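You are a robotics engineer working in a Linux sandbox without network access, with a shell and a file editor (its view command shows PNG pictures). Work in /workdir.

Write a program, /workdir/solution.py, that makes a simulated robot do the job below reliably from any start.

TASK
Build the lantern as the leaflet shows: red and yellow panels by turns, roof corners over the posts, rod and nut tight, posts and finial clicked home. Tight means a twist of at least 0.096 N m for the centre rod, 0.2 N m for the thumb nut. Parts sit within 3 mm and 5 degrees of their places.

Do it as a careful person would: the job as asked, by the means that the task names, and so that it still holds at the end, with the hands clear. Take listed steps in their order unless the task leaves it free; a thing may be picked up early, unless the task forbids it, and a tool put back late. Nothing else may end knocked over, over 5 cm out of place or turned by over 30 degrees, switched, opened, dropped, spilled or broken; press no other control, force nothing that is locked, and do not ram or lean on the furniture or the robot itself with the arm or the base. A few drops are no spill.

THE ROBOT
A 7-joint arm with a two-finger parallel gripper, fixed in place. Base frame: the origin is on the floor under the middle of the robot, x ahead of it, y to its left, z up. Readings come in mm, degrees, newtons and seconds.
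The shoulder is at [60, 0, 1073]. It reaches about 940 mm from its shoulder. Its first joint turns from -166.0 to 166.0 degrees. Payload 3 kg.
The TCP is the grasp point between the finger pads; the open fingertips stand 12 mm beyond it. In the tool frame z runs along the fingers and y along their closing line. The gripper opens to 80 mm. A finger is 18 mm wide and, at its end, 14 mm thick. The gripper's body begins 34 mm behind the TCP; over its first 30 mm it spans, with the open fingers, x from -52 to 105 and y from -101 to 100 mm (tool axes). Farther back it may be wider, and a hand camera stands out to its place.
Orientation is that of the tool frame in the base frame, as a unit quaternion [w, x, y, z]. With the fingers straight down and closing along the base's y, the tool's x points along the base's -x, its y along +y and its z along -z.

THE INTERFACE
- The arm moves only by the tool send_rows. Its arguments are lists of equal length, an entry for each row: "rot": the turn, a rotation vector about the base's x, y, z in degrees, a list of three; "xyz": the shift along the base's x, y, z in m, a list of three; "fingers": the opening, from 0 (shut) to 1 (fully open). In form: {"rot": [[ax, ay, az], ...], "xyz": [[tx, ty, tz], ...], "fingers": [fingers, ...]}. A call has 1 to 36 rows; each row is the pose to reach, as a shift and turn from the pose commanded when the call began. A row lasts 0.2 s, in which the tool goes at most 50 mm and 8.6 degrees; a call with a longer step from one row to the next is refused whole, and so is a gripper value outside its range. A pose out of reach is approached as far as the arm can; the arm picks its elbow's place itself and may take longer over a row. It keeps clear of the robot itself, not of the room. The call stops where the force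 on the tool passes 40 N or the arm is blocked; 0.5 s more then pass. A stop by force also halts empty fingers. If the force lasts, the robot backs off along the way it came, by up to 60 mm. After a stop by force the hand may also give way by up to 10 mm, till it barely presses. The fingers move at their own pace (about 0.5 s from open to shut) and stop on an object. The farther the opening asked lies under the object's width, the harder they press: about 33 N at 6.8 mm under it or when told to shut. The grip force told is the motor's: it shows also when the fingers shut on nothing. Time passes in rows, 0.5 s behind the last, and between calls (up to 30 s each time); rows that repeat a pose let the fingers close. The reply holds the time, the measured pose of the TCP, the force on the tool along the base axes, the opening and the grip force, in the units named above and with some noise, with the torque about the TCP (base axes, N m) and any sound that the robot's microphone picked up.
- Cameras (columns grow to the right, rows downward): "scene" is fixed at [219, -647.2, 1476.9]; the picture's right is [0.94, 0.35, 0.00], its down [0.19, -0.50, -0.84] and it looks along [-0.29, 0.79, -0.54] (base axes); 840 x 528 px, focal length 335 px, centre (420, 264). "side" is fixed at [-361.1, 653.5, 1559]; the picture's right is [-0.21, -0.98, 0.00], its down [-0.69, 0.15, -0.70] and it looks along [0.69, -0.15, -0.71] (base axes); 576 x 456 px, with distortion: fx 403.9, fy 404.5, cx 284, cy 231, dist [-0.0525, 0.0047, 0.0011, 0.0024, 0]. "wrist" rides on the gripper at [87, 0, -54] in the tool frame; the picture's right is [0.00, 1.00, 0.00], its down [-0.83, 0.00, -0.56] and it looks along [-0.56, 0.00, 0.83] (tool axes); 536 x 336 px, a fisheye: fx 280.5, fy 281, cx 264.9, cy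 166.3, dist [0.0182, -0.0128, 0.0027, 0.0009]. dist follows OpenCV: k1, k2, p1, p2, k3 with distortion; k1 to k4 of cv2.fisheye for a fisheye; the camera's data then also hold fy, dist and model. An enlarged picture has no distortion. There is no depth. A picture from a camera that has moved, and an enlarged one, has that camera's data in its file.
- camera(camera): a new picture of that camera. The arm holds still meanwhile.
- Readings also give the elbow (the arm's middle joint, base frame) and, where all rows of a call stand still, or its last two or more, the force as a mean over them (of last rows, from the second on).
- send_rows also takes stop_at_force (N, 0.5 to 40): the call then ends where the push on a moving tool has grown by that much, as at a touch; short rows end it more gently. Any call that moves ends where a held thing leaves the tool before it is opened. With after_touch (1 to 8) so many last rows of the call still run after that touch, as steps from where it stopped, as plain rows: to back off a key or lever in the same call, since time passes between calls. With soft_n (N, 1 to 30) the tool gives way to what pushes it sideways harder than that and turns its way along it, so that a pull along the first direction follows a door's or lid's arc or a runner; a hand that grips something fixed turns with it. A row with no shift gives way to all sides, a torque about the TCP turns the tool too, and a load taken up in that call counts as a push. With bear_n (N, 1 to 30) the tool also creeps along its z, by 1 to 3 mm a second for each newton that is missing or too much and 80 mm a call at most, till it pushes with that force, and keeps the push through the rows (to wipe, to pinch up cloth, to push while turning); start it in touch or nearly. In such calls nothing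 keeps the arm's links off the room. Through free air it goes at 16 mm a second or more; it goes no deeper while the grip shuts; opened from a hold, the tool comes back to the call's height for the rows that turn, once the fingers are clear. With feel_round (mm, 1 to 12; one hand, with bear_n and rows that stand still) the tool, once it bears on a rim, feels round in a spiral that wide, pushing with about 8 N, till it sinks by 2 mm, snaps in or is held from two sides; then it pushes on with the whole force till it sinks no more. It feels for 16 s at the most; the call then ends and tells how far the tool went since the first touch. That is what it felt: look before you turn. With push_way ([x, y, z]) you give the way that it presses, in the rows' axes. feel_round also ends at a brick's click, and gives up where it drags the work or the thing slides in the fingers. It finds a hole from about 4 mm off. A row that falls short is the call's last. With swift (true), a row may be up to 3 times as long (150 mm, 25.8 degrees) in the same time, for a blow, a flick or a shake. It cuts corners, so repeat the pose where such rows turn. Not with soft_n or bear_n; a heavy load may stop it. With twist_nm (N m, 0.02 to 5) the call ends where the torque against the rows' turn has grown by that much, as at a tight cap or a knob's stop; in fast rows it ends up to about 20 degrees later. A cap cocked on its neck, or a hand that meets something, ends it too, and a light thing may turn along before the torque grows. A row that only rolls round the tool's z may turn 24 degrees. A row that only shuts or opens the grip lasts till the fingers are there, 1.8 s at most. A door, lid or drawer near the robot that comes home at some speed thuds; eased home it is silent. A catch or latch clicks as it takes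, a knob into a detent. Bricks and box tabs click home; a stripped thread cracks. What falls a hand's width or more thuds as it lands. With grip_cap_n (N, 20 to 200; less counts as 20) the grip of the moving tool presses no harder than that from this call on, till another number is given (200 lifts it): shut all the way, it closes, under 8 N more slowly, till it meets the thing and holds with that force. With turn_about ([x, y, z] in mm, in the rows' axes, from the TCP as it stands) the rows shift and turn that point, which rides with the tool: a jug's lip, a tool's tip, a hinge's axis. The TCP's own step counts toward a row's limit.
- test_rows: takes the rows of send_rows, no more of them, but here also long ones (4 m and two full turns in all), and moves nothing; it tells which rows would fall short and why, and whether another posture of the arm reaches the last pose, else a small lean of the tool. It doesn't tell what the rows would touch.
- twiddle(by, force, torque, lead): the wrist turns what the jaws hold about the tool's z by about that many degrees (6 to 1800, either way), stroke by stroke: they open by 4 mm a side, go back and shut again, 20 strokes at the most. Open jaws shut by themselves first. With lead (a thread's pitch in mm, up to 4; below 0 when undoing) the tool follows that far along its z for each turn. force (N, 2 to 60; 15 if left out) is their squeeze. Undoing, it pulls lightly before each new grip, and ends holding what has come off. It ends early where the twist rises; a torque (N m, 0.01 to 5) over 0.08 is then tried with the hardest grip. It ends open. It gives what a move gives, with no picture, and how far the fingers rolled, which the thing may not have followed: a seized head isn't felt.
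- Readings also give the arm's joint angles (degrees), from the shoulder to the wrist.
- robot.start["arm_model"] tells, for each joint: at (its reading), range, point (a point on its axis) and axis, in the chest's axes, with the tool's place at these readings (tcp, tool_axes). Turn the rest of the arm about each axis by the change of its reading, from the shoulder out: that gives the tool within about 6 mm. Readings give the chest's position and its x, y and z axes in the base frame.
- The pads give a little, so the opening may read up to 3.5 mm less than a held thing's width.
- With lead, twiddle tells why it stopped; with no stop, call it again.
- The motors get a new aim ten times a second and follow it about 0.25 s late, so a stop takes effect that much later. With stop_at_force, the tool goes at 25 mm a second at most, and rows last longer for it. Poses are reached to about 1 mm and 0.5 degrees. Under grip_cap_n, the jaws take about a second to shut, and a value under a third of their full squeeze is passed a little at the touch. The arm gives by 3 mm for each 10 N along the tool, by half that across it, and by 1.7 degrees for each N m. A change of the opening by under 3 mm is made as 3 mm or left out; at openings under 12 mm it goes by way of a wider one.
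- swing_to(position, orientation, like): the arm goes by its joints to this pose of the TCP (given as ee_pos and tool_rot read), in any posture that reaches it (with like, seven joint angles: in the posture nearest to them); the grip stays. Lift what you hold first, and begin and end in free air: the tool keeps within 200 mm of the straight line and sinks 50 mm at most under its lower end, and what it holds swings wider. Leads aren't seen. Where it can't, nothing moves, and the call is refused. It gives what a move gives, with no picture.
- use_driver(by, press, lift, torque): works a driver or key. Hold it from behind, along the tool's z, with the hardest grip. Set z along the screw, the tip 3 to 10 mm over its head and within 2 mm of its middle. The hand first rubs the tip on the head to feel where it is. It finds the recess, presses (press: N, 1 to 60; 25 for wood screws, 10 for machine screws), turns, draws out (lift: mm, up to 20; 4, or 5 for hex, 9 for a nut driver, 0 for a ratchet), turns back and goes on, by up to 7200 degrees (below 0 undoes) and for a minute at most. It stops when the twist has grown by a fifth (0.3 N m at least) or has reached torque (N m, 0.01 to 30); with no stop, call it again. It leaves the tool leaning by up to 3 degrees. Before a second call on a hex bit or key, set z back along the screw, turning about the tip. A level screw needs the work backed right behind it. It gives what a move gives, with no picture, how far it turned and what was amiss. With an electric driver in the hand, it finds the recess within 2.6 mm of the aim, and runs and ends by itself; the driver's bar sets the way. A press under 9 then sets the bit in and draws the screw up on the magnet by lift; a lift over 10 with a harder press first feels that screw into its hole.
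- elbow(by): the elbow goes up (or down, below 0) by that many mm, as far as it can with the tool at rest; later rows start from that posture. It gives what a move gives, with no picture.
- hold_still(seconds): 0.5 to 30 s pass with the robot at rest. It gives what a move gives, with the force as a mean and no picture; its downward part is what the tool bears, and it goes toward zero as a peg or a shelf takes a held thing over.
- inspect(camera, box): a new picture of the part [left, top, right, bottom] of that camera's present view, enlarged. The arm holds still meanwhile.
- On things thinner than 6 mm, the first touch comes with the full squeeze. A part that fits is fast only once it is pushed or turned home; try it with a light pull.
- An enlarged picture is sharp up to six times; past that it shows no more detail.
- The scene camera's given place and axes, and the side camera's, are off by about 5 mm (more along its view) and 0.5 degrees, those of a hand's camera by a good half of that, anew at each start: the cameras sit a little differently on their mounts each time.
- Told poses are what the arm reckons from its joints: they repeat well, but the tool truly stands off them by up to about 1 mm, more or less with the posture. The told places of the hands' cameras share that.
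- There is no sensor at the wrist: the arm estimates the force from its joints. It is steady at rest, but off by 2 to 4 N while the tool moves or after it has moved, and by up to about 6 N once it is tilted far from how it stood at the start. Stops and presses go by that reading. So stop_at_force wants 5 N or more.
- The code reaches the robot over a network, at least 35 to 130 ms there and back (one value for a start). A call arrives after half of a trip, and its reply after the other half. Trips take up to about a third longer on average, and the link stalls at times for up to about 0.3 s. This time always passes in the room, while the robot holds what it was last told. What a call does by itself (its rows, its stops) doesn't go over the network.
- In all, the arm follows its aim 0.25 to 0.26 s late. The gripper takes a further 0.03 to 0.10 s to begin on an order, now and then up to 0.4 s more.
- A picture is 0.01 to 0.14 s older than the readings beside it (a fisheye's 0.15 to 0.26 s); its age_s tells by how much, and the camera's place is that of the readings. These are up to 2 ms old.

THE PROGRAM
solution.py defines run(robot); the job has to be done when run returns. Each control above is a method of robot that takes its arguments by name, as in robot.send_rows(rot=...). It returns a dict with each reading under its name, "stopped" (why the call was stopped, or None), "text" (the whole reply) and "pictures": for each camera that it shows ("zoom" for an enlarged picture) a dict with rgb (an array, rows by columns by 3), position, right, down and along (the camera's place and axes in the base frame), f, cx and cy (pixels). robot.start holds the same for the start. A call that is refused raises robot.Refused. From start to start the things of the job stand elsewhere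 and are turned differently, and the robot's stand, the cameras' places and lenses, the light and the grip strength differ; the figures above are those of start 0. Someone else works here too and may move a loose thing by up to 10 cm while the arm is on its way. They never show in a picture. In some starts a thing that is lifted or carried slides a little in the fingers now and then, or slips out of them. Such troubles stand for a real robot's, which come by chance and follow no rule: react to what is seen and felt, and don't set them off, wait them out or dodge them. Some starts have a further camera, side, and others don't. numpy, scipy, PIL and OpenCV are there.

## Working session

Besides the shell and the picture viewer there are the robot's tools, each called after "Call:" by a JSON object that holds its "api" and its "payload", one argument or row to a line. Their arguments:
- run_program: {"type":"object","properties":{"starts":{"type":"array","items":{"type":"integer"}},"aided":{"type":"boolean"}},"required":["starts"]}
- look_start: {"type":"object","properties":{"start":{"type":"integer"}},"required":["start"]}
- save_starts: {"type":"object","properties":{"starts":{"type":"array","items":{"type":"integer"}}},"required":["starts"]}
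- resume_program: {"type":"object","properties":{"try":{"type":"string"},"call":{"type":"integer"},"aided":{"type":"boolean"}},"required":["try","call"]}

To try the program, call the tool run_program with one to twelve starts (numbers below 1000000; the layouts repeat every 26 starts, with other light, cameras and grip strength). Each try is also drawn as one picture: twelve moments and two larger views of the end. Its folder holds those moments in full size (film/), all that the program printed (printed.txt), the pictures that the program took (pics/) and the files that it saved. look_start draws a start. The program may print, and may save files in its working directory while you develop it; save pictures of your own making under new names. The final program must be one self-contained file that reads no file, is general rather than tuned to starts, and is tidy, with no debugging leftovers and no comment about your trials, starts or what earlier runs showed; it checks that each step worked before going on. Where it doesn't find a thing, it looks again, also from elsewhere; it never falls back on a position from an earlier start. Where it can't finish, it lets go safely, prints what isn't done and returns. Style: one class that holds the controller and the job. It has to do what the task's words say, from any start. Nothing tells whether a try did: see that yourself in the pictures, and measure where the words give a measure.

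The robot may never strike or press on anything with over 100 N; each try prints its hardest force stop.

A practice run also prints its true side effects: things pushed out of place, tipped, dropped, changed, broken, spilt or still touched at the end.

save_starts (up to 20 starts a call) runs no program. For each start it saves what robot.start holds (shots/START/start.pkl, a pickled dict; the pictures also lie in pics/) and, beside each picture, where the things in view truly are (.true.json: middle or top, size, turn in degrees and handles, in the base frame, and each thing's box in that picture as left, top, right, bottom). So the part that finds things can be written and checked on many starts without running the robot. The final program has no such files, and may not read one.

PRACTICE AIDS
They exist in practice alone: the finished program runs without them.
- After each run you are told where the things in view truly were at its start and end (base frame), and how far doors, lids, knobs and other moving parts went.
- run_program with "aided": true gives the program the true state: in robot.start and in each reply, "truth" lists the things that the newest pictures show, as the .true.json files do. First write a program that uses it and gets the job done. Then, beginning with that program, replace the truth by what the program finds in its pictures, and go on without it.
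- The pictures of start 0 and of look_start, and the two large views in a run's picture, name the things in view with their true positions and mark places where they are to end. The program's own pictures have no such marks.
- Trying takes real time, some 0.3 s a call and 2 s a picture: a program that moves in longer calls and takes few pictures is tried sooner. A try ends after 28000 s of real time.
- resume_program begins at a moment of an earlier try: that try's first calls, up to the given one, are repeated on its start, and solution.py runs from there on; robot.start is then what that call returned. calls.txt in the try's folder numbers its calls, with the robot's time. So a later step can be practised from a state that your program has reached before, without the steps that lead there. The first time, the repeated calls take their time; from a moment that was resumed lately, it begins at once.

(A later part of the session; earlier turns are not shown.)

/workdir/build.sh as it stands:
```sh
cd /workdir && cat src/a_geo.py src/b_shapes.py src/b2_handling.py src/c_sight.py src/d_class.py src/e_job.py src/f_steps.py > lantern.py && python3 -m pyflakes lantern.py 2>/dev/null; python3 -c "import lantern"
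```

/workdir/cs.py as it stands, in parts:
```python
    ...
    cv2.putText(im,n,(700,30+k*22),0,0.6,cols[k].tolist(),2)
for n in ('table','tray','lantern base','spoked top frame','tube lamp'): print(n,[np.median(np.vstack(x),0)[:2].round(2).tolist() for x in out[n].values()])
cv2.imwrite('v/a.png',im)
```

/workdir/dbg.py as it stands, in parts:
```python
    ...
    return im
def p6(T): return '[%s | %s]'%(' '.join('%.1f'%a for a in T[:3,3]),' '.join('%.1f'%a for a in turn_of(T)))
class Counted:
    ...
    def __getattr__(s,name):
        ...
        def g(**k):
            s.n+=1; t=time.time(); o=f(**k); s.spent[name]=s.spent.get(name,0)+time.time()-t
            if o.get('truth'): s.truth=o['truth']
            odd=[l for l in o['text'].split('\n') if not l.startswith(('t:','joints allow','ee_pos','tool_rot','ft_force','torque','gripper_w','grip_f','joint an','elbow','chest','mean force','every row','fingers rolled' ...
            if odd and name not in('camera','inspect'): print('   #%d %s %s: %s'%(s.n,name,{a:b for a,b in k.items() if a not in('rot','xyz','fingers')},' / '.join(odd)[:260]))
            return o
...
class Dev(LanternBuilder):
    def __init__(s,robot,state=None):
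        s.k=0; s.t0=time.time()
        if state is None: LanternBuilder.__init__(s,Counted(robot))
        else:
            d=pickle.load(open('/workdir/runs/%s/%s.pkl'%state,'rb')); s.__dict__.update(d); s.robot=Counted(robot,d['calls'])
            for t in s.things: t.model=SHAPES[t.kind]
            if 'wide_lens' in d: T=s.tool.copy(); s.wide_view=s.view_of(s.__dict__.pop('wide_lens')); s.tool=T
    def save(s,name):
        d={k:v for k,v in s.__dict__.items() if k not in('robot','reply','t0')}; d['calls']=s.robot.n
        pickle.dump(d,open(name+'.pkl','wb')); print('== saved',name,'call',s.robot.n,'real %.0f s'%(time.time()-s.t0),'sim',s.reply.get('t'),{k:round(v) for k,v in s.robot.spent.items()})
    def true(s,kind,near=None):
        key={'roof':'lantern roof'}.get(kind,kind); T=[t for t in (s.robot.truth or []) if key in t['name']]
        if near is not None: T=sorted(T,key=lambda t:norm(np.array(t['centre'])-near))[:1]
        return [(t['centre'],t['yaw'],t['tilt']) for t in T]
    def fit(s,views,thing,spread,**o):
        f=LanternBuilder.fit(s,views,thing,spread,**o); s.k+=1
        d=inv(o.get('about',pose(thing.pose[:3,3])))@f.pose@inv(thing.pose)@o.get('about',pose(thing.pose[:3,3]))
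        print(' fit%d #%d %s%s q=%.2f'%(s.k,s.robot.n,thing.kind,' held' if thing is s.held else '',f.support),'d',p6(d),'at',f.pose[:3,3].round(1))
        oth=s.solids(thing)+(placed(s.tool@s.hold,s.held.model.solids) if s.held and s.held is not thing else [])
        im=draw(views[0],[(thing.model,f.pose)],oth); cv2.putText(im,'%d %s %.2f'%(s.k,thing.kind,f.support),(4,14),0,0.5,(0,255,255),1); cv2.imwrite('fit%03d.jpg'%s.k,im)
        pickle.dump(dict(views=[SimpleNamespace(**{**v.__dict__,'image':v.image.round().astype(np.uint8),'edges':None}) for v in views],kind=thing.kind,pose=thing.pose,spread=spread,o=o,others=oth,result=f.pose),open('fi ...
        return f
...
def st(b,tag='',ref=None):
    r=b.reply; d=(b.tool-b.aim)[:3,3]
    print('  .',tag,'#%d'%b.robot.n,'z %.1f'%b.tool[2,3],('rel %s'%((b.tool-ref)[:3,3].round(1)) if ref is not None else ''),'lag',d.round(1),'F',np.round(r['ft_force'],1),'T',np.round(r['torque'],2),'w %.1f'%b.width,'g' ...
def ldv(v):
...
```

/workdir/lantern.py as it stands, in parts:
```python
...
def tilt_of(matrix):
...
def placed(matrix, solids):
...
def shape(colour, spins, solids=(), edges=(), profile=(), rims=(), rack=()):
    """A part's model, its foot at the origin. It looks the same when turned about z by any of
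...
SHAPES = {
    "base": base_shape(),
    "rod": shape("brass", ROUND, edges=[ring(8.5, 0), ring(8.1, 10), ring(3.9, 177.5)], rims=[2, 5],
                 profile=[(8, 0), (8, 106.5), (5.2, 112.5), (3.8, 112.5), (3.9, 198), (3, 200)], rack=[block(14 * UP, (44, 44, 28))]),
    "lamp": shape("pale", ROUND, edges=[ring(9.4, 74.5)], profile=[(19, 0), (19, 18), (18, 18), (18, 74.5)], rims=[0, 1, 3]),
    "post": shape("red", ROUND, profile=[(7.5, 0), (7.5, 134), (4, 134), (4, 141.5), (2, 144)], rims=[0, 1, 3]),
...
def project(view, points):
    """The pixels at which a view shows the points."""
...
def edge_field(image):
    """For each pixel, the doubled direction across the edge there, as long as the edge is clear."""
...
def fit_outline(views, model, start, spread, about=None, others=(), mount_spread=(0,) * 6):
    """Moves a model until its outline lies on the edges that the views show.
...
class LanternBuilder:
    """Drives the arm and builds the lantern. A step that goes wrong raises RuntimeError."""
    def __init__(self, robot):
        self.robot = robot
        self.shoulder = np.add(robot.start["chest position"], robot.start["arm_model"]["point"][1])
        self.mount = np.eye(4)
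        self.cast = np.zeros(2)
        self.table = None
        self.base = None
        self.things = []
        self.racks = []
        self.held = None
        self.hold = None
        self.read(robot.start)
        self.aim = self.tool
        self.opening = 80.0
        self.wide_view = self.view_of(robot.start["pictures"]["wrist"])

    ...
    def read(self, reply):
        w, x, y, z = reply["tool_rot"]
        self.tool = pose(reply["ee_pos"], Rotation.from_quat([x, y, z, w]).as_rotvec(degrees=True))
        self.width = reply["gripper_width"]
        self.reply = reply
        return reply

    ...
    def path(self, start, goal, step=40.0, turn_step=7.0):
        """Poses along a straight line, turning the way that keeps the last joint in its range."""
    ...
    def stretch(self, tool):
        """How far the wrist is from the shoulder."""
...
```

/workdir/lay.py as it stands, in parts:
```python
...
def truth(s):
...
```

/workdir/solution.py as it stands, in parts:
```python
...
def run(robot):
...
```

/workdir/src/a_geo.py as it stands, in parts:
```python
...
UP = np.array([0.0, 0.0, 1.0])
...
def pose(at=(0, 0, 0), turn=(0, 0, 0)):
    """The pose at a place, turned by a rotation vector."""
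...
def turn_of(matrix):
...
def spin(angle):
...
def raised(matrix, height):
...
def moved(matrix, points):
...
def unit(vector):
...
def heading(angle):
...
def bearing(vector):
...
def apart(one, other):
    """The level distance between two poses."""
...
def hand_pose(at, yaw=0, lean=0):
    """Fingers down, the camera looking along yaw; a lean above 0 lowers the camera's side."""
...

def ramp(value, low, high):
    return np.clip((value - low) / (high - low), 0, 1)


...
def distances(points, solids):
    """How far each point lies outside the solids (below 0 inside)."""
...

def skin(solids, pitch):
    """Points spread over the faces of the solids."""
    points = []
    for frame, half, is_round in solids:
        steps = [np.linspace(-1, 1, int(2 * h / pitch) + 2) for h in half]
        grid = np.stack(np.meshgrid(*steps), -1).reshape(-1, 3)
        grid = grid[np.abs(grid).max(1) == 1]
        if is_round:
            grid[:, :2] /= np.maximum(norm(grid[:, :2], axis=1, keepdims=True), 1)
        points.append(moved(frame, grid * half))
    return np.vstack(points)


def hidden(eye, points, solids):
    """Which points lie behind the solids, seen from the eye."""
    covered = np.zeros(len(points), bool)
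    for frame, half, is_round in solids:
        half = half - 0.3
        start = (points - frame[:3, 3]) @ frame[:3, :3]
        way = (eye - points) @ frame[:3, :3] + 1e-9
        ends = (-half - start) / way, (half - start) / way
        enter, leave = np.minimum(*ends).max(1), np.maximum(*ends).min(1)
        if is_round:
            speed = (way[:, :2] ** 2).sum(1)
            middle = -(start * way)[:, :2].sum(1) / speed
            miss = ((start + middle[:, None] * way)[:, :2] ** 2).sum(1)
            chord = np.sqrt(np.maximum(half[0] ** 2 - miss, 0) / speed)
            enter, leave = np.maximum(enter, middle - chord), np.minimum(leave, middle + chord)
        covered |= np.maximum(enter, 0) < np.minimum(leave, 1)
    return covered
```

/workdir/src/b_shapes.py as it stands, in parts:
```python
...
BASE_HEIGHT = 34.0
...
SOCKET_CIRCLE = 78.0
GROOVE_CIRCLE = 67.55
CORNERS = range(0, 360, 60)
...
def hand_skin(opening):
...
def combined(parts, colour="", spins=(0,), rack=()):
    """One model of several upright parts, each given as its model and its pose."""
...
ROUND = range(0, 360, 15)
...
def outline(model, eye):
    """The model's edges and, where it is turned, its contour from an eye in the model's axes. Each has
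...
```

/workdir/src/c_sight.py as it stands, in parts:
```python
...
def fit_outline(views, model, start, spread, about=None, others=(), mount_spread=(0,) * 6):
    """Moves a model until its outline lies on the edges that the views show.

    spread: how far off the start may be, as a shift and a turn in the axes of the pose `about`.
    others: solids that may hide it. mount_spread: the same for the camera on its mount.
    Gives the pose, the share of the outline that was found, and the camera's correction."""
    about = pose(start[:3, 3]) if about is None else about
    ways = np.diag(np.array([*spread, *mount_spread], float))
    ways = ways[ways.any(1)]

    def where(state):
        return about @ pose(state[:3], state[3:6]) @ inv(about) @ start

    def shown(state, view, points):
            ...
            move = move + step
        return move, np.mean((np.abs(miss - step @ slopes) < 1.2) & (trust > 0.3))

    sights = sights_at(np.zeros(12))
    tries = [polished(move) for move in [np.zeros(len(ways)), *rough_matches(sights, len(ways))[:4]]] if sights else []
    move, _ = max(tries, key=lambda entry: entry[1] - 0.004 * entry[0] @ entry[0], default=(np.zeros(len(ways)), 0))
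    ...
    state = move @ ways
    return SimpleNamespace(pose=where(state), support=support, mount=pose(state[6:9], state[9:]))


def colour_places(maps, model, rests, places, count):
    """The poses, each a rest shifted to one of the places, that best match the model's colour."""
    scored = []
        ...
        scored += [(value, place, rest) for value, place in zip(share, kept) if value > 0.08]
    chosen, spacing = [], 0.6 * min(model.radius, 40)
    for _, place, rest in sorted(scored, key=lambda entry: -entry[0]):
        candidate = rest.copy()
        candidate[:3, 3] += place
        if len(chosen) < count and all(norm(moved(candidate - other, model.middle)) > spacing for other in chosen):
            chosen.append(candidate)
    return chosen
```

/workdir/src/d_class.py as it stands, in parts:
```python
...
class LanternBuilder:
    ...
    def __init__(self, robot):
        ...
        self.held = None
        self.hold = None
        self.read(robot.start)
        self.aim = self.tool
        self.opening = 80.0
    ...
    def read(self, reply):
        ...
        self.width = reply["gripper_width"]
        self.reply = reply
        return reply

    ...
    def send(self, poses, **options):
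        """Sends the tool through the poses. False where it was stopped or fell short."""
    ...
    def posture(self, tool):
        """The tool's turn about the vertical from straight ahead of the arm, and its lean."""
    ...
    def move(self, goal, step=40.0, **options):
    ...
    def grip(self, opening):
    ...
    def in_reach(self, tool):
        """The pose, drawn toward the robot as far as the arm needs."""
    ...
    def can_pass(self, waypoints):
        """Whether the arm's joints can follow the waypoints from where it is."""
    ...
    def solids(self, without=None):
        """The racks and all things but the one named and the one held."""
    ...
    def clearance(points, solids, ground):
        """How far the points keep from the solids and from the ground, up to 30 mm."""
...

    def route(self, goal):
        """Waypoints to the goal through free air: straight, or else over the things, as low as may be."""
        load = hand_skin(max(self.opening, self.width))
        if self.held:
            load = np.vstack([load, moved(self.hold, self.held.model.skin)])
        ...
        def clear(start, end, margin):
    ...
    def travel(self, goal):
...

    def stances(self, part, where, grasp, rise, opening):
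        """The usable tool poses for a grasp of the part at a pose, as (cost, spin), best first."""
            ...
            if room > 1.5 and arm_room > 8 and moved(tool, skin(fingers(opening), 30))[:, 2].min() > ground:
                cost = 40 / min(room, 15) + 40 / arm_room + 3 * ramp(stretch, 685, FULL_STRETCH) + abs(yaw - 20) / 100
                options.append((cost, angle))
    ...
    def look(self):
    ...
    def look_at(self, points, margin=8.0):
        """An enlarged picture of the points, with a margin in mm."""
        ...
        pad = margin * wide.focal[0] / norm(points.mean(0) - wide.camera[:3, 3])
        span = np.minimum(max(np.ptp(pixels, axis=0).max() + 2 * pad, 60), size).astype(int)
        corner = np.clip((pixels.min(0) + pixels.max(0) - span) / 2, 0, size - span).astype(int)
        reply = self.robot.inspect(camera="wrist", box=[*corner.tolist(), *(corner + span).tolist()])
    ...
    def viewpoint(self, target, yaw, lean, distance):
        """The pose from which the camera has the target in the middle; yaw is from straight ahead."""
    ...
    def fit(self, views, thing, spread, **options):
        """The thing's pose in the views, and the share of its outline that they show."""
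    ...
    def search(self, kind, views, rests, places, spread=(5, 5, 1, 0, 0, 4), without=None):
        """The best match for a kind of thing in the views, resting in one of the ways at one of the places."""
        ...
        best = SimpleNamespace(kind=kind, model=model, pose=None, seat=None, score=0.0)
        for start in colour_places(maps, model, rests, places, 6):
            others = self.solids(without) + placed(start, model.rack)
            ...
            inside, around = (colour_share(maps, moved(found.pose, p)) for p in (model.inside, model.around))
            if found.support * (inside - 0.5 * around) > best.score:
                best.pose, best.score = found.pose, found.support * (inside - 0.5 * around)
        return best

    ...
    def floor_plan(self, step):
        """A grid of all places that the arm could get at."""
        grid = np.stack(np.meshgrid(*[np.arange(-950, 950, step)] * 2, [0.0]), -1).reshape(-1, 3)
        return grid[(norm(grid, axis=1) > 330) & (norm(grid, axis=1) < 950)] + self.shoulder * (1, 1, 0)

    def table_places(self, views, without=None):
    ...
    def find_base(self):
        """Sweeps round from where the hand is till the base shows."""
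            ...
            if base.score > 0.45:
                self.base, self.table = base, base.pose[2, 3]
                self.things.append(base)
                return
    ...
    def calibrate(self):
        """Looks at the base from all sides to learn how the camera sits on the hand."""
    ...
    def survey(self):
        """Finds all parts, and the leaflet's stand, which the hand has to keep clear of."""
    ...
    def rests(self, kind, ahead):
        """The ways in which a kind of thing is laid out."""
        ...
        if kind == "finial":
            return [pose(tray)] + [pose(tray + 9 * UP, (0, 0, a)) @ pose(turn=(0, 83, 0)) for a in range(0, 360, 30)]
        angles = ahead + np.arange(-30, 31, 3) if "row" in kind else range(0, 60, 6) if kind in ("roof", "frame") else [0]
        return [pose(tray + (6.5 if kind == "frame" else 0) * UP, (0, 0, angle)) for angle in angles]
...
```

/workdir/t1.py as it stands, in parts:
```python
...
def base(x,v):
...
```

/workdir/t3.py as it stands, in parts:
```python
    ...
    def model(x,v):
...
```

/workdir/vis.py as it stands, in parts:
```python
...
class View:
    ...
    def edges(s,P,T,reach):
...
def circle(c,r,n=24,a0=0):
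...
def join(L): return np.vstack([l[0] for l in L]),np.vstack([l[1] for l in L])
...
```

View /workdir/v/a.png

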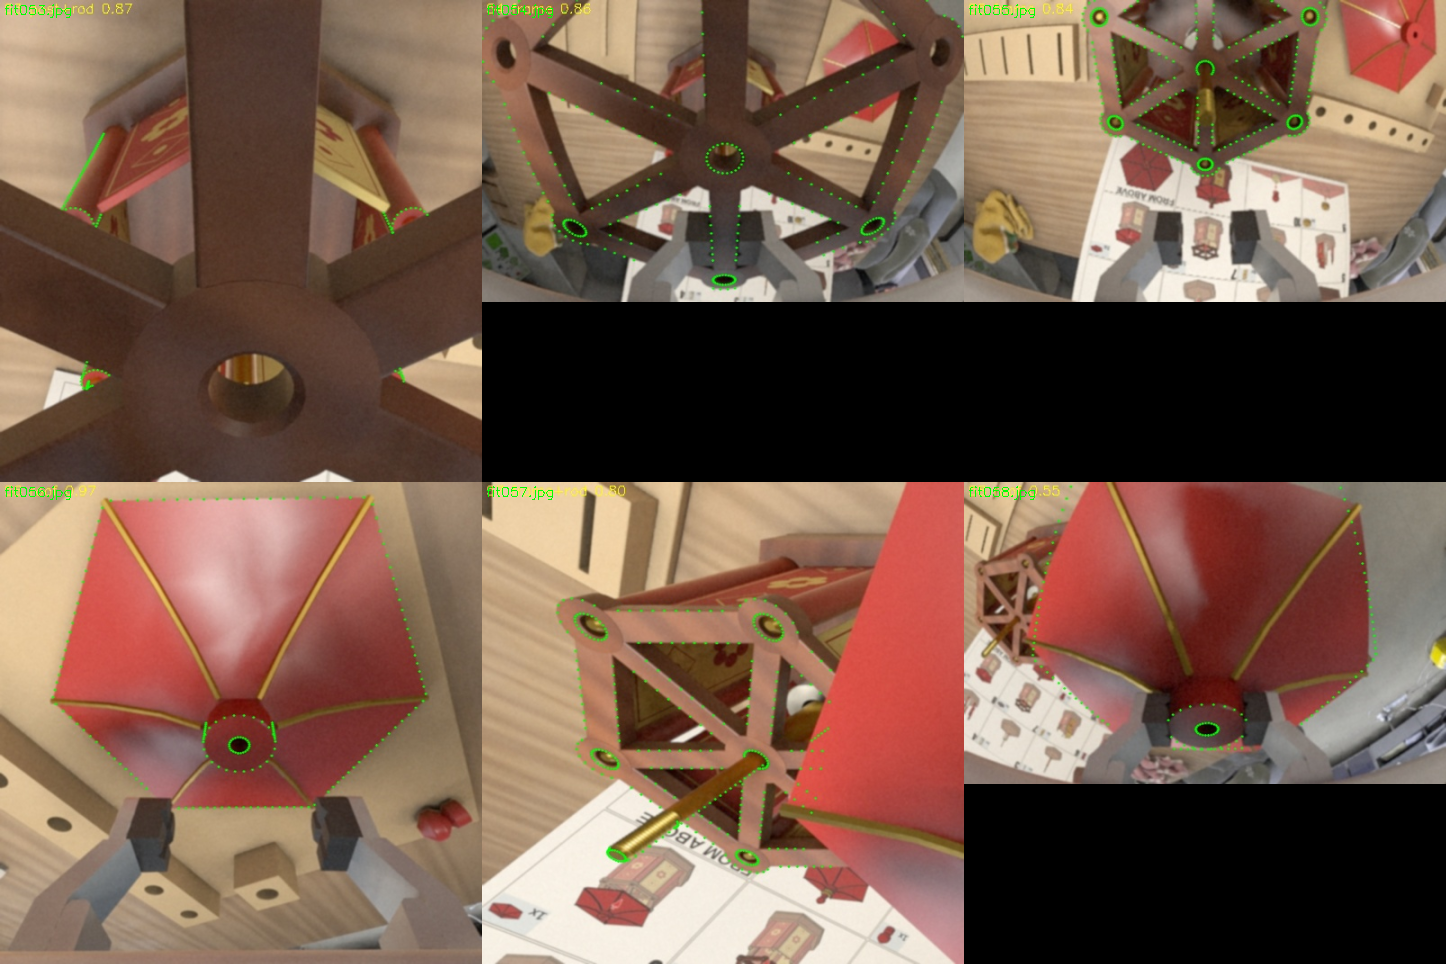

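```bash
cd /workdir && cp -r src src_old && cat > src/b2_handling.py <<'EOF'


def handling(width, grasps, hover, gates, pitch, guides=("base",), spare=14, lift=30, aside=0, wobble=0.1,
             twist=0.0, clicks=False):
    """How a kind of part is taken and fitted.

    width: between the fingers; spare: the opening beyond that; grasps: (cost, the tool's pose on the part);
    lift: to get it free; wobble: its tilt as laid out; guides: the built parts that show its seat;
    aside: how far it has to be held out of their way; hover: above its seat, clear of them;
    gates: heights that it only gets below once it is in line; pitch: between tries at a gate, along
    and across the fingers; twist: the torque that makes it tight; clicks: whether it clicks home."""
    return SimpleNamespace(**locals())


def axial_grasps(height, leans, back=0, cost=0.1):
    return [(cost * abs(lean), hand_pose(height * UP, 0, lean) @ pose(-back * UP)) for lean in leans]


PANEL_GRASPS = [(0.1 * abs(lean), hand_pose((-np.sign(lean) * 13, 0, 124), 0, lean)) for lean in (-32, -24, 24, 32)]
PANEL_HANDLING = handling(4, PANEL_GRASPS, 30, [14.5], (1.0, 0.8), wobble=0.7)
HANDLING = {
    "rod": handling(8, axial_grasps(180, (0, 6, 12), cost=0.5), 30, [9.8], (1.2, 1.0), lift=36, wobble=0.7, twist=0.096),
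    "lamp": handling(36, axial_grasps(65, (55, -64), 3), 212, [194, 103], (3, 3), spare=18, wobble=0),
    "post": handling(15, axial_grasps(122, (0, 10, 20, 30, 38, -10, -20, -30)), 35, [14.5], (1.5, 1.0),
                     spare=12, wobble=0.7, clicks=True),
    "red panel": PANEL_HANDLING,
    "yellow panel": PANEL_HANDLING,
    "frame": handling(10.5, [(0, hand_pose((40, 0, 12)))], 96, [80, 6], (1.5, 1.5), ("post", "rod"), aside=170),
    "roof": handling(30.5, [(0, hand_pose(46 * UP, yaw)) for yaw in (0, 30)], 86, [35.5, 12.5], (0.7, 0.7),
                     ("frame", "rod"), spare=18, aside=270),
    "nut": handling(29, axial_grasps(14.5, (0,)), 40, [22], (0.6, 0.6), ("roof", "rod"), twist=0.2),
    "finial": handling(23, axial_grasps(22, (0, 20, -20, 38, -38, 48, -48, 58, -58), 6), 30, [8.5], (0.7, 0.7),
                       ("roof", "rod", "nut"), clicks=True),
}

# The leaflet's steps: each kind of part and its seats on the base.
GROOVE = pose((GROOVE_CIRCLE, 0, 16), (0, 0, 90))
STEPS = [
    ("rod", [pose(BASE_HEIGHT * UP)]),
    ("lamp", [pose(BASE_HEIGHT * UP)]),
    ("post", [pose(SOCKET_CIRCLE * heading(angle) + 16 * UP) for angle in CORNERS]),
    ("red panel", [spin(angle) @ GROOVE for angle in (30, 150, 270)]),
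    ("yellow panel", [spin(angle) @ GROOVE for angle in (90, 210, 330)]),
    ("frame", [pose(150.4 * UP)]),
    ("roof", [pose(160.7 * UP)]),
    ("nut", [pose(208.7 * UP)]),
    ("finial", [pose(221.7 * UP)]),
]
THREAD_LEAD = 1.25
THREAD_LENGTH = 7.5
NEAR_TRIES = np.vstack([(0, 0, 0), heading(np.array([0, 180, 60, 240, 120, 300])),
                        2 * heading(np.array([0, 180])), 1.8 * heading(np.array([30, 210, 150, 330, 90, 270]))])


EOF
python3 - <<'EOF'
import re
p='/workdir/src/c_sight.py'; s=open(p).read()
s=s.replace('''    return SimpleNamespace(pose=where(state), support=support, mount=pose(state[6:9], state[9:]))
''','''    seen = max((len(sight[1]) for sight in sights), default=0) / len(outline(model, 1000 * heading(0)))
    return SimpleNamespace(pose=where(state), support=support, seen=seen, mount=pose(state[6:9], state[9:]))
''')
s=s.replace('''    Gives the pose, the share of the outline that was found, and the camera's correction."""''','''    Gives the pose, the share of the outline that is seen, the share of that which lies on edges
    (support), and the camera's correction."""''')
s=s.replace('''    chosen, spacing = [], 0.6 * min(model.radius, 40)
''','''    chosen, spacing, ends = [], 0.6 * min(model.radius, 40), [0 * UP, 2 * model.middle]
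''')
s=s.replace('''all(norm(moved(candidate - other, model.middle)) > spacing for other in chosen)''','''all(norm(moved(candidate - other, ends), axis=1).max() > spacing for other in chosen)''')
open(p,'w').write(s)
p='/workdir/src/d_class.py'; s=open(p).read()
s=s.replace('''        self.hold = None
''','''        self.hold = None
        self.sounds = []
''',1)
s=s.replace('''        self.reply = reply
''','''        self.sounds += [reply["heard"]] if reply.get("heard") else []
        self.reply = reply
''',1)
s=s.replace('''        span = np.minimum(max(np.ptp(pixels, axis=0).max() + 2 * pad, 60), size).astype(int)
''','''        span = int(max(np.ptp(pixels, axis=0).max() + 2 * pad, 60))
        if span > size.min():
            return self.look()
''')
s=s.replace('''            if found.support * (inside - 0.5 * around) > best.score:
                best.pose, best.score = found.pose, found.support * (inside - 0.5 * around)
''','''            score = found.support * (inside - 0.5 * around) * ramp(found.seen, 0.1, 0.35)
            if score > best.score:
                best.pose, best.score = found.pose, score
''')
s=s.replace('colour_places(maps, model, rests, places, 6)','colour_places(maps, model, rests, places, 8)')
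s=s.replace('''            return [pose(tray)] + [pose(tray + 9 * UP, (0, 0, a)) @ pose(turn=(0, 83, 0)) for a in range(0, 360, 30)]
''','''            return [pose(tray)] + [pose(tray + height * UP, (0, 0, a)) @ pose(turn=(0, tilt, 0))
                                   for a in range(0, 360, 30) for tilt, height in ((83, 9), (60, 0))]
''')
open(p,'w').write(s)
EOF
cat > src/e_job.py <<'EOF'

    # ------------------------------------------------------------ picking and carrying

    def loose(self, kind):
        return [thing for thing in self.things if thing.kind == kind and thing.seat is None]

    def locate(self, part):
        """Finds a loose part anew from two sides: where it was, or else farther round."""
        centre = moved(part.pose, part.model.middle)
        ahead, others = bearing(centre - self.shoulder), self.solids(part)
        for reach, distance in ((12, 250), (130, 330), (330, 430)):
            corners = centre + (reach + part.model.radius) * np.vstack([np.eye(3), -np.eye(3)]) * (1, 1, 0.5)
            views = []
            for yaw in (-30, 50):
                self.travel(self.above_things(self.viewpoint(centre, yaw, -8, distance)))
                views.append(self.look_at(corners))
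            places = grid(reach, 3) + centre * (1, 1, 0)
            places = places[distances(places + (self.table + 12) * UP, others) > 0]
            found = self.search(part.kind, views, self.rests(part.kind, ahead), places, (3, 3, 1, 0, 0, 6), part)
            if found.score > 0.45:
                part.pose = found.pose
                if part.kind == "finial":
                    part.pose = self.fit(views, part, (1, 1, 1, 5, 5, 5), about=pose(moved(part.pose, part.model.middle))).pose
                return
        raise RuntimeError(f"the {part.kind} was not found")

    def plan(self, part, seat):
        """A grasp of the part and its spin, which suit both where it lies and its seat."""
        way, options = HANDLING[part.kind], []
        for cost, grasp in way.grasps:
            picks = self.stances(part, part.pose, grasp, way.lift, way.width + way.spare)
            puts = self.stances(part, self.base.pose @ seat, grasp, way.hover, way.width + 8,
                                185 if way.twist else 20) if picks else []
            options += [(cost + a + b, grasp, pick, put) for a, pick in picks[:4] for b, put in puts[:8]]
        for _, grasp, pick, put in sorted(options, key=lambda option: option[0])[:60]:
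            there, home = part.pose @ spin(pick) @ grasp, self.base.pose @ seat @ spin(put) @ grasp
            if self.can_pass([raised(there, way.lift), there, raised(there, way.lift), raised(home, way.hover), home]):
                return spin(pick) @ grasp, put - pick
        raise RuntimeError(f"the arm finds no way to take the {part.kind}")

    def pick(self, part, seat):
        """Takes the part and lifts it. Gives the spin at which it is to go on its seat."""
        way = HANDLING[part.kind]
        grasp, put = self.plan(part, seat)
        self.opening = way.width + way.spare
        self.travel(self.in_reach(raised(part.pose @ grasp, 50)))
        view = self.look_at(moved(part.pose, part.model.skin))
        found = self.fit([view], part, (2, 2, 0.3, way.wobble, way.wobble, 1.5))
        if found.support < 0.45:
            raise RuntimeError(f"the {part.kind} is not where it was")
        part.pose = found.pose
        there = part.pose @ grasp
        self.move(raised(there, 30))
        if not self.move(there, stop_at_force=12):
            raise RuntimeError(f"the fingers met something at the {part.kind}")
        self.grip(0)
        self.held, self.hold = part, inv(self.tool) @ part.pose
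        self.hold[1, 3] -= moved(self.hold, grasp[:3, 3])[1]
        self.check_grip()
        inside = apart(part.pose, self.base.pose) < 100
        self.move(raised(there, way.hover if inside else way.lift), 15)
        self.check_grip()
        return put

    def check_grip(self):
        width = HANDLING[self.held.kind].width
        if not max(width - 4, width / 2) < self.width < width + 2.5:
            raise RuntimeError(f"the {self.held.kind} is not in the fingers")

    def guides(self, kinds):
        """The built parts of these kinds as one thing."""
        parts = [(thing.model, thing.seat) for thing in self.things if thing.kind in kinds and thing.seat is not None]
        return SimpleNamespace(kind="lantern", model=combined(parts), pose=self.base.pose)

    def measure_lantern(self, guides, spread):
        """Follows the base, and what is built on it, where it has slid."""
        guides.pose = self.base.pose
        view = self.look_at(moved(guides.pose, guides.model.edges[:, :3]), 2 * spread)
        found = self.fit([view], guides, (spread, spread, 0.5, 0, 0, 0.7 * spread))
        if found.support < 0.5:
            raise RuntimeError("the lantern is not where it was")
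        for thing in self.things:
            if thing.seat is not None:
                thing.pose = found.pose @ thing.seat

    def measure_hold(self):
        """Measures how the held part sits in the fingers, where it may have slid or turned."""
        self.check_grip()
        part, held = self.held, self.tool @ self.hold
        view = self.look_at(moved(held, part.model.skin))
        part.pose = view.tool @ self.hold
        best = self.fit([view], part, (0.1, 0.3, 0.5, 0.2, 0.05, 0.2), about=view.tool)
        steady = best.support + 0.08
        for angle in (0, -9, 9, -18, 18) if part.kind == "roof" else (0,):
            part.pose = view.tool @ self.hold @ spin(angle)
            found = self.fit([view], part, (2, 0.3, 3, 0.3, 3, 4 if part.kind == "roof" else 0.3), about=view.tool)
            if found.support > max(best.support, steady):
                best = found
        if best.support < 0.5:
            raise RuntimeError(f"the {part.kind} has shifted in the fingers")
        part.pose, self.hold = best.pose, inv(view.tool) @ best.pose

    def present(self, seat):
        """Brings the held part over its seat, measuring both. Gives the tool's pose with the part seated."""
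        way = HANDLING[self.held.kind]
        guides = self.guides(way.guides)
        height = np.median(guides.model.edges[:, 2])
        lookout = self.viewpoint(moved(self.base.pose, height * UP), 0, -15, 480 - 1.1 * height)
        side = np.sign((self.tool - lookout)[:3, 3] @ lookout[:3, 1])
        self.travel(self.in_reach(lookout @ pose((0, side * way.aside, 0))))
        self.measure_hold()
        self.measure_lantern(guides, 3)
        self.travel(raised(self.base.pose @ seat @ inv(self.hold), way.hover))
        self.check_grip()
        if way.hover < 50:
            self.measure_lantern(guides, 1)
        return self.base.pose @ seat @ inv(self.hold)
EOF
cat > src/f_steps.py <<'EOF'

    # ------------------------------------------------------------ fitting

    def line_up(self, goal):
        """Brings the held part's foot, in free air, to where it is with the tool at the goal."""
        self.move(goal, 10)
        for _ in range(3):
            miss = ((goal - self.tool) @ self.hold)[:3, 3]
            if norm(miss[:2]) < 0.3 and abs(miss[2]) < 1:
                break
            self.move(pose(miss) @ self.aim)

    def lower(self, home, height, step=2.0, **options):
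        """Aims straight down for a height above home. Gives the height that the tool reached."""
        self.move(raised(self.aim, home[2, 3] + height - self.aim[2, 3]), step, **options)
        return self.tool[2, 3] - home[2, 3]

    def enter(self, home, gate):
        """Lowers the held part past a gate; where it lands on a rim, tries close by. Gives home, moved
        to where the part went in."""
        across = unit(home[:3, 1] * (1, 1, 0))
        offsets = NEAR_TRIES[:, :2] * HANDLING[self.held.kind].pitch @ [np.cross(UP, across), across]
        if self.lower(home, gate + 7, 5, stop_at_force=12) > gate + 9:
            raise RuntimeError(f"the {self.held.kind} met something")
        for offset in offsets:
            shifted = pose(offset) @ home
            self.line_up(raised(shifted, gate + 6.5))
            if self.lower(shifted, gate - 3) < gate:
                return shifted
            self.lower(shifted, gate + 6.5, 10)
            self.check_grip()
        raise RuntimeError(f"the {self.held.kind} does not go in")

    def set_down(self, home):
        self.lower(home, 4, 5, stop_at_force=12)
        height = self.lower(home, -3.5)
        self.lower(home, height, 10)
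        if height > 2.2:
            raise RuntimeError(f"the {self.held.kind} does not go all the way down")

    def click_home(self, home):
        """Pushes ever harder till the part clicks."""
        self.sounds.clear()
        for depth in (6, 9, 12, 15, 18):
            height = self.lower(home, -depth, 3)
            if self.sounds or self.reply["stopped"]:
                break
        self.lower(home, height, 10)
        if not self.sounds:
            raise RuntimeError(f"the {self.held.kind} did not click")

    def start_thread(self, home):
        """Presses the held part lightly on its thread and gives it most of a turn."""
        self.lower(home, THREAD_LENGTH + 3, 5, stop_at_force=12)
        height = self.lower(home, THREAD_LENGTH - 3.5)
        axis = pose((self.aim @ self.hold)[:3, 3])
        turn = self.posture(self.aim)[2] + 100
        self.send([raised(axis @ spin(-angle) @ inv(axis) @ self.aim, -angle / 360 * THREAD_LEAD)
                   for angle in np.linspace(0, turn, int(turn / 8) + 2)[1:]])
        self.lower(home, height - turn / 360 * THREAD_LEAD, 10)

    def twiddle(self, part, by, torque):
        """Takes the part on its thread anew and turns it. Gives the turn, and whether the twist stopped it."""
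        way = HANDLING[part.kind]
        top = moved(part.pose, way.grasps[0][1][:3, 3])
        self.opening = way.width + 10
        self.move(hand_pose(top, bearing(top - self.shoulder) + 100), 10)
        reply = self.read(self.robot.twiddle(by=by, force=30, torque=torque, lead=THREAD_LEAD))
        self.aim, self.opening = self.tool, self.width
        above_seat = part.pose[2, 3] - (self.base.pose @ part.seat)[2, 3]
        part.pose = raised(part.pose, -min(reply["fingers rolled"] / 360 * THREAD_LEAD, above_seat))
        return reply["fingers rolled"], "twist" in (reply["stopped"] or "")

    def tighten(self, part):
        """Runs the part down its thread, then turns it till it twice stands a twist well over the least."""
        least, turned = HANDLING[part.kind].twist, 0
        while turned < 2 * 360 * THREAD_LENGTH / THREAD_LEAD:
            turn, stopped = self.twiddle(part, 1800, 0.07)
            turned += max(turn, 200)
            if stopped:
                break
        part.pose, stood = self.base.pose @ part.seat, 0
        for margin in (1.5, 1.5, 1.5, 1.3, 1.3, 1.15, 1.15):
            stood = stood + 1 if self.twiddle(part, 150, margin * least)[1] else 0
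            if stood == 2:
                return
        raise RuntimeError(f"the {part.kind} does not get tight")

    def confirm(self, part):
        """Rises from a fitted part and looks whether it sits in its place."""
        self.move(self.in_reach(raised(self.aim, 50)), 15)
        view = self.look_at(moved(part.pose, part.model.skin))
        found = self.fit([view], part, (0.7, 0.7, 1, 0.4, 0.4, 0 if part.model.spins is ROUND else 2))
        error = inv(part.pose) @ found.pose
        if found.support < 0.4 or norm(error[:3, 3]) > 2.5 or norm(turn_of(error)) > 3.5:
            print("DOUBT", part.kind)

    def install(self, part, seat):
        """Takes a part to its seat and fits it."""
        way = HANDLING[part.kind]
        seat = seat @ spin(self.pick(part, seat))
        for attempt in range(3):
            try:
                home = self.present(seat)
                for gate in way.gates:
                    home = self.enter(home, gate)
                (self.start_thread if way.twist else self.click_home if way.clicks else self.set_down)(home)
                break
            except RuntimeError as trouble:
                print(f"Trying again, as {trouble}.")
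                self.check_grip()
                if attempt == 2:
                    raise
                over = raised(self.base.pose @ seat @ inv(self.hold), way.hover)
                self.move(raised(self.aim, max(over[2, 3] - self.aim[2, 3], 0)), 10)
        self.grip(way.width + 10)
        part.seat, part.pose, self.held = seat, self.base.pose @ seat, None
        if way.twist:
            part.pose = raised(part.pose, THREAD_LENGTH - 1)
            self.tighten(part)
        self.confirm(part)

    # ------------------------------------------------------------ the whole job

    def back_off(self):
        """Puts down what is still held, and rises."""
        if self.held and self.width > 2:
            raise RuntimeError(f"the {self.held.kind} could not be fitted")
        self.held = None
        self.grip(max(self.opening, 40))
        self.move(self.in_reach(raised(self.aim, 50)), 15)

    def fill(self, kind, seat):
        """Gets a part of this kind into the seat."""
        part = min(self.loose(kind), key=lambda thing: apart(thing.pose, pose(self.shoulder)), default=None)
        if part is None:
            raise RuntimeError(f"no {kind} was found")
        for attempt in range(4):
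            try:
                if attempt or not HANDLING[kind].wobble > 0.5:
                    self.locate(part)
                return self.install(part, seat)
            except RuntimeError as trouble:
                print(f"Trying again, as {trouble}.")
                self.back_off()
        raise RuntimeError(f"the {kind} could not be fitted")

    def build(self):
        self.find_base()
        self.calibrate()
        self.survey()
        for kind, seats in STEPS:
            for seat in sorted(seats, key=lambda seat: -apart(self.base.pose @ seat, pose(self.shoulder))):
                self.fill(kind, seat)
        self.move(self.in_reach(raised(self.aim, 60)))
EOF
python3 - <<'EOF'
p='/workdir/src/d_class.py'; s=open(p).read()
s=s.replace('def stances(self, part, where, grasp, rise, opening):','def stances(self, part, where, grasp, rise, opening, best_yaw=20):')
s=s.replace('abs(yaw - 20) / 100','abs(yaw - best_yaw) / 100')
s=s.replace('''        grid = np.stack(np.meshgrid(*[np.arange(-950, 950, step)] * 2, [0.0]), -1).reshape(-1, 3)
        return grid[(norm(grid, axis=1) > 330) & (norm(grid, axis=1) < 950)] + self.shoulder * (1, 1, 0)
''','''        places = grid(950, step)
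        return places[norm(places, axis=1) > 330] + self.shoulder * (1, 1, 0)
''')
s=s.replace('''    def route(self, goal):
        """Waypoints to the goal through free air: straight, or else over the things, as low as may be."""
        load = hand_skin(max(self.opening, self.width))
''','''    def above_things(self, tool):
        """The pose, raised as far as the empty hand needs to be well clear."""
        while self.clearance(moved(tool, hand_skin(80)), self.solids(), self.table) < 25:
            tool = self.in_reach(raised(tool, 15))
        return tool

    def route(self, goal):
        """Waypoints to the goal through free air: straight, or else over the things, as low as may be."""
        load = hand_skin(max(self.opening, self.width))
''')
s=s.replace('''                self.base, self.table = base, base.pose[2, 3]
''','''                self.base, self.table, base.seat = base, base.pose[2, 3], np.eye(4)
''')
open(p,'w').write(s)
p='/workdir/src/a_geo.py'; s=open(p).read()
s=s.replace('''def ramp(value, low, high):''','''def grid(radius, step):
    """Level points that fill a circle round the origin."""
    points = np.stack(np.meshgrid(*[np.arange(-radius, radius + 1, step)] * 2, [0.0]), -1).reshape(-1, 3)
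    return points[norm(points, axis=1) <= radius]


def ramp(value, low, high):''')
open(p,'w').write(s)
p='/workdir/src/b_shapes.py'; s=open(p).read()
s=s.replace('''        grid = np.stack(np.meshgrid(*steps)''','''        grid = np.stack(np.meshgrid(*steps)''')
open(p,'w').write(s)
p='/workdir/src/a_geo.py'; s=open(p).read()
i=s.index('def skin('); j=s.index('def hidden(')
s=s[:i]+s[i:j].replace('grid = ','mesh = ').replace('grid[','mesh[').replace('(grid)','(mesh)').replace('grid * half','mesh * half')+s[j:]
open(p,'w').write(s)
EOF
sed -n '/def skin/,/def hidden/p' src/a_geo.py; bash build.sh; grep -n "heard" runs/028_start0/printed.txt | head -3
```

```text
def skin(solids, pitch):
    """Points spread over the faces of the solids."""
    points = []
    for frame, half, is_round in solids:
        steps = [np.linspace(-1, 1, int(2 * h / pitch) + 2) for h in half]
        mesh = np.stack(np.meshgrid(*steps), -1).reshape(-1, 3)
        mesh = mesh[np.abs(mesh).max(1) == 1]
        if is_round:
            mesh[:, :2] /= np.maximum(norm(mesh[:, :2], axis=1, keepdims=True), 1)
        points.append(moved(frame, mesh * half))
    return np.vstack(points)


def hidden(eye, points, solids):
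6:   #171 send_rows {}: heard: snap
14:   #187 send_rows {}: heard: snap
22:   #203 send_rows {}: heard: snap
```

```bash
cd /workdir && cat > src/z_dev.py <<'EOF'


# ================= development only
import pickle,time,traceback,sys,builtins
np.set_printoptions(precision=2,suppress=True,linewidth=200)
LOGF=[None]
def log(*a):
    if LOGF[0] is None: LOGF[0]=open('log.txt','w')
    builtins.print(*a,file=LOGF[0],flush=True)
def print(*a): log('!!',*a); builtins.print(*a)
def draw(v,items,others=()):
    im=np.ascontiguousarray(np.clip((v.image[:,:,::-1]/255.)**0.7*255,0,255).astype(np.uint8))
    for m,T in items:
        P=moved(T,outline(m,moved(inv(T),v.camera[:3,3]))[:,:3]); P=P[~hidden(v.camera[:3,3],P,[*placed(T,m.solids),*v.hand,*others])]
        for p in project(v,P):
            if np.all(np.abs(p)<5000): cv2.circle(im,tuple(int(a) for a in p*16),12,(0,255,0),-1,cv2.LINE_AA,4)
    return im
def p6(T): return '[%s | %s]'%(' '.join('%.1f'%a for a in T[:3,3]),' '.join('%.1f'%a for a in turn_of(T)))
class Counted:
    def __init__(s,r,n=0): s.r=r; s.n=n; s.start=r.start; s.Refused=r.Refused; s.spent={}; s.truth=r.start.get('truth'); s.known={}; s.quiet=set()
    def __getattr__(s,name):
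        f=getattr(s.r,name)
        def g(**k):
            s.n+=1; t=time.time(); o=f(**k); s.spent[name]=s.spent.get(name,0)+time.time()-t
            if o.get('truth'): s.truth=o['truth']
            odd=[l for l in o['text'].split('\n') if not l.startswith(('t:','joints allow','ee_pos','tool_rot','ft_force','torque','gripper_w','grip_f','joint an','elbow','chest','mean force','every row','picture','The picture'))]
            if odd and name not in('camera','inspect'): log('   #%d %s %s: %s'%(s.n,name,{a:b for a,b in k.items() if a not in('rot','xyz','fingers')},' / '.join(odd)[:300]))
            if 'ee_pos' in o: s.trace.write('%d %s t%.1f %s w%.1f g%.0f F%s %s\n'%(s.n,name,o['t'],o['ee_pos'],o['gripper_width'],o['grip_force'],o['ft_force'],{a:b for a,b in k.items() if a not in('rot','xyz','fingers')} or '')); s.trace.flush()
            return o
        return g
NAMES={'roof':'lantern roof','base':'lantern base','lantern':'lantern base'}
class Dev(LanternBuilder):
    def __init__(s,robot,state=None):
        s.k=0; s.t0=time.time(); s.step=0; s.skip=0
        if state is None: LanternBuilder.__init__(s,Counted(robot))
        else:
            d=pickle.load(open('/workdir/runs/%s/%s.pkl'%state,'rb')); s.__dict__.update(d); s.robot=Counted(robot,d['calls']); s.reply=robot.start
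            for t in s.things: t.model=SHAPES[t.kind]
        s.robot.trace=open('trace.txt','w')
    def save(s,name):
        d={k:v for k,v in s.__dict__.items() if k not in('robot','reply','t0')}; d['calls']=s.robot.n
        w=d['wide_view']; d['wide_view']=SimpleNamespace(**{**vars(w),'image':np.zeros(w.image.shape[:2]+(1,),np.uint8),'edges':None})
        pickle.dump(d,open(name+'.pkl','wb')); log('== saved',name,'call',s.robot.n,'real %.0f s'%(time.time()-s.t0),'sim',s.reply.get('t'),{k:round(v) for k,v in s.robot.spent.items()})
    def true(s,kind,T,model):
        key=NAMES.get(kind,kind); c=moved(T,(0,0,23) if key=='lantern base' else model.middle)
        L=sorted([t for t in (s.robot.truth or []) if key in t['name']],key=lambda t:norm(np.array(t['centre'])-c))
        return 'true-fit %s tilt %d/%.1f yaw %d'%((np.array(L[0]['centre'])-c).round(1),L[0]['tilt'],tilt_of(T),L[0]['yaw']) if L else ''
    def view_of(s,picture):
        v=LanternBuilder.view_of(s,picture); v.n=s.robot.n; return v
    def look_at(s,*a,**k):
        v=LanternBuilder.look_at(s,*a,**k)
        if s.robot.truth: open('truth.txt','a').write('%d %s\n'%(s.robot.n,[(t['name'],t['centre'],t['yaw'],t['tilt']) for t in s.robot.truth]))
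        return v
    def fit(s,views,thing,spread,**o):
        f=LanternBuilder.fit(s,views,thing,spread,**o); s.k+=1
        A=o.get('about',pose(thing.pose[:3,3])); d=inv(A)@f.pose@inv(thing.pose)@A
        log(' fit%d #%d %s%s q=%.2f seen %.2f'%(s.k,s.robot.n,thing.kind,' held' if thing is s.held else '',f.support,f.seen),'d',p6(d),s.true(thing.kind,f.pose,thing.model))
        oth=s.solids(thing)+(placed(s.tool@s.hold,s.held.model.solids) if s.held and s.held is not thing else [])
        im=draw(views[0],[(thing.model,f.pose)],oth); cv2.putText(im,'%d %s %.2f'%(s.k,thing.kind,f.support),(4,30),0,0.5,(0,255,255),1); cv2.imwrite('fit%03d.jpg'%s.k,im)
        pickle.dump(dict(views=[SimpleNamespace(**{**v.__dict__,'image':None,'edges':None}) for v in views],kind=thing.kind,model=thing.model if thing.kind=='lantern' else None,pose=thing.pose,spread=spread,o=o,others=oth,result=f.pose),open('fit%03d.pkl'%s.k,'wb'))
        return f
    def search(s,kind,views,*a,**k):
        t=time.process_time(); b=LanternBuilder.search(s,kind,views,*a,**k); s.k+=1
        log(' search%d'%s.k,'#%d'%s.robot.n,kind,'%.2f'%b.score,p6(b.pose) if b.pose is not None else None,s.true(kind,b.pose,b.model) if b.pose is not None else '','%.1fs'%(time.process_time()-t))
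        cv2.imwrite('fit%03d.jpg'%s.k,draw(views[-1],[(b.model,b.pose)] if b.pose is not None else []))
        pickle.dump(dict(views=[SimpleNamespace(**{**v.__dict__,'image':None,'edges':None}) for v in views],kind=kind,result=b.pose,others=s.solids()),open('fit%03d.pkl'%s.k,'wb'))
        return b
    def plan(s,part,seat):
        t=time.process_time(); n=s.robot.n; r=LanternBuilder.plan(s,part,seat); H=s.base.pose@seat@spin(r[1])@r[0]
        log(' plan',part.kind,'pick',s.posture(part.pose@r[0]).round(),'%.0f'%s.stretch(part.pose@r[0]),'put',s.posture(H).round(),'%.0f'%s.stretch(H),'tests',s.robot.n-n,'%.1fs'%(time.process_time()-t)); return r
    def pick(s,part,seat):
        r=LanternBuilder.pick(s,part,seat); log(' picked #%d w %.1f g %.0f'%(s.robot.n,s.width,s.reply['grip_force'])); return r
    def lower(s,home,height,*a,**k):
        h=LanternBuilder.lower(s,home,height,*a,**k); s.lows.append('%.1f>%.1f'%(height,h)); return h
    lows=[]
    def enter(s,home,gate):
        s.lows=[]; n=s.robot.n
        try: h=LanternBuilder.enter(s,home,gate); log(' entered #%d gate %s at'%(s.robot.n,gate),((h-home)[:3,3]@np.array([np.cross(UP,unit(home[:3,1]*(1,1,0))),unit(home[:3,1]*(1,1,0))]).T).round(1),'calls',s.robot.n-n,*[l for l in s.lows[1:] if l.startswith('%.1f>'%(gate-3))]); return h
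        except RuntimeError: log(' not entered',gate,*s.lows); raise
        finally: s.lows=[]
    def confirm(s,part):
        log(' lows',*s.lows); s.lows=[]; return LanternBuilder.confirm(s,part)
    def fill(s,kind,seat):
        if any(t.kind==kind and t.seat is not None and apart(t.seat,seat)<5 for t in s.things): return
        s.step+=1; s.save('step%02d'%s.step); log('--- step',s.step,kind,'at',p6(seat)); LanternBuilder.fill(s,kind,seat)
    def find_base(s):
        if s.base is None: LanternBuilder.find_base(s)
    def calibrate(s):
        if not s.step: LanternBuilder.calibrate(s); log('mount',p6(s.mount))
    def survey(s):
        if not s.step: LanternBuilder.survey(s); log('cast',s.cast,[t.kind for t in s.things])
def devrun(robot,state=None,job=None):
    b=Dev(robot,state)
    try: (job or LanternBuilder.build)(b); print('DONE')
    except Exception: print(traceback.format_exc()[-900:])
    b.save('end'); builtins.print('step',b.step,'real %.0f s'%(time.time()-b.t0),'sim',b.reply.get('t'))
def ld(f):
    import glob,os
    d=pickle.load(open(f,'rb'))
    for v in d['views']:
        g=glob.glob(os.path.dirname(f)+'/pics/%03d_*.png'%v.n); v.image=cv2.GaussianBlur(cv2.imread(g[0])[:,:,::-1].astype(np.float32),(0,0),0.8); v.edges=edge_field(v.image)
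    d['model']=d.get('model') or SHAPES[d['kind']]
    return d
def refit(f,**k):
    d={**ld(f),**k}; t=time.time(); r=fit_outline(d['views'],d['model'],d['pose'],d['spread'],others=d['others'],**d['o']); return d,r
EOF
cat > build.sh <<'EOF'
cd /workdir && cat src/a_geo.py src/b_shapes.py src/b2_handling.py src/c_sight.py src/d_class.py src/e_job.py src/f_steps.py > lantern.py && python3 -m pyflakes lantern.py 2>/dev/null
cat lantern.py src/z_dev.py > dbg.py; python3 -c "import dbg"
EOF
cat > mk.sh <<'EOF'
# usage: mk.sh 'python code for run body'
cd /workdir && bash build.sh && { cat dbg.py; printf 'def run(robot):\n    %s\n' "${1:-devrun(robot)}"; } > solution.py
EOF
bash mk.sh; python3 -m pyflakes --version; tail -3 solution.py
```

```text
    d={**ld(f),**k}; t=time.time(); r=fit_outline(d['views'],d['model'],d['pose'],d['spread'],others=d['others'],**d['o']); return d,r
def run(robot):
    devrun(robot)
python3.13: No module named pyflakes
```

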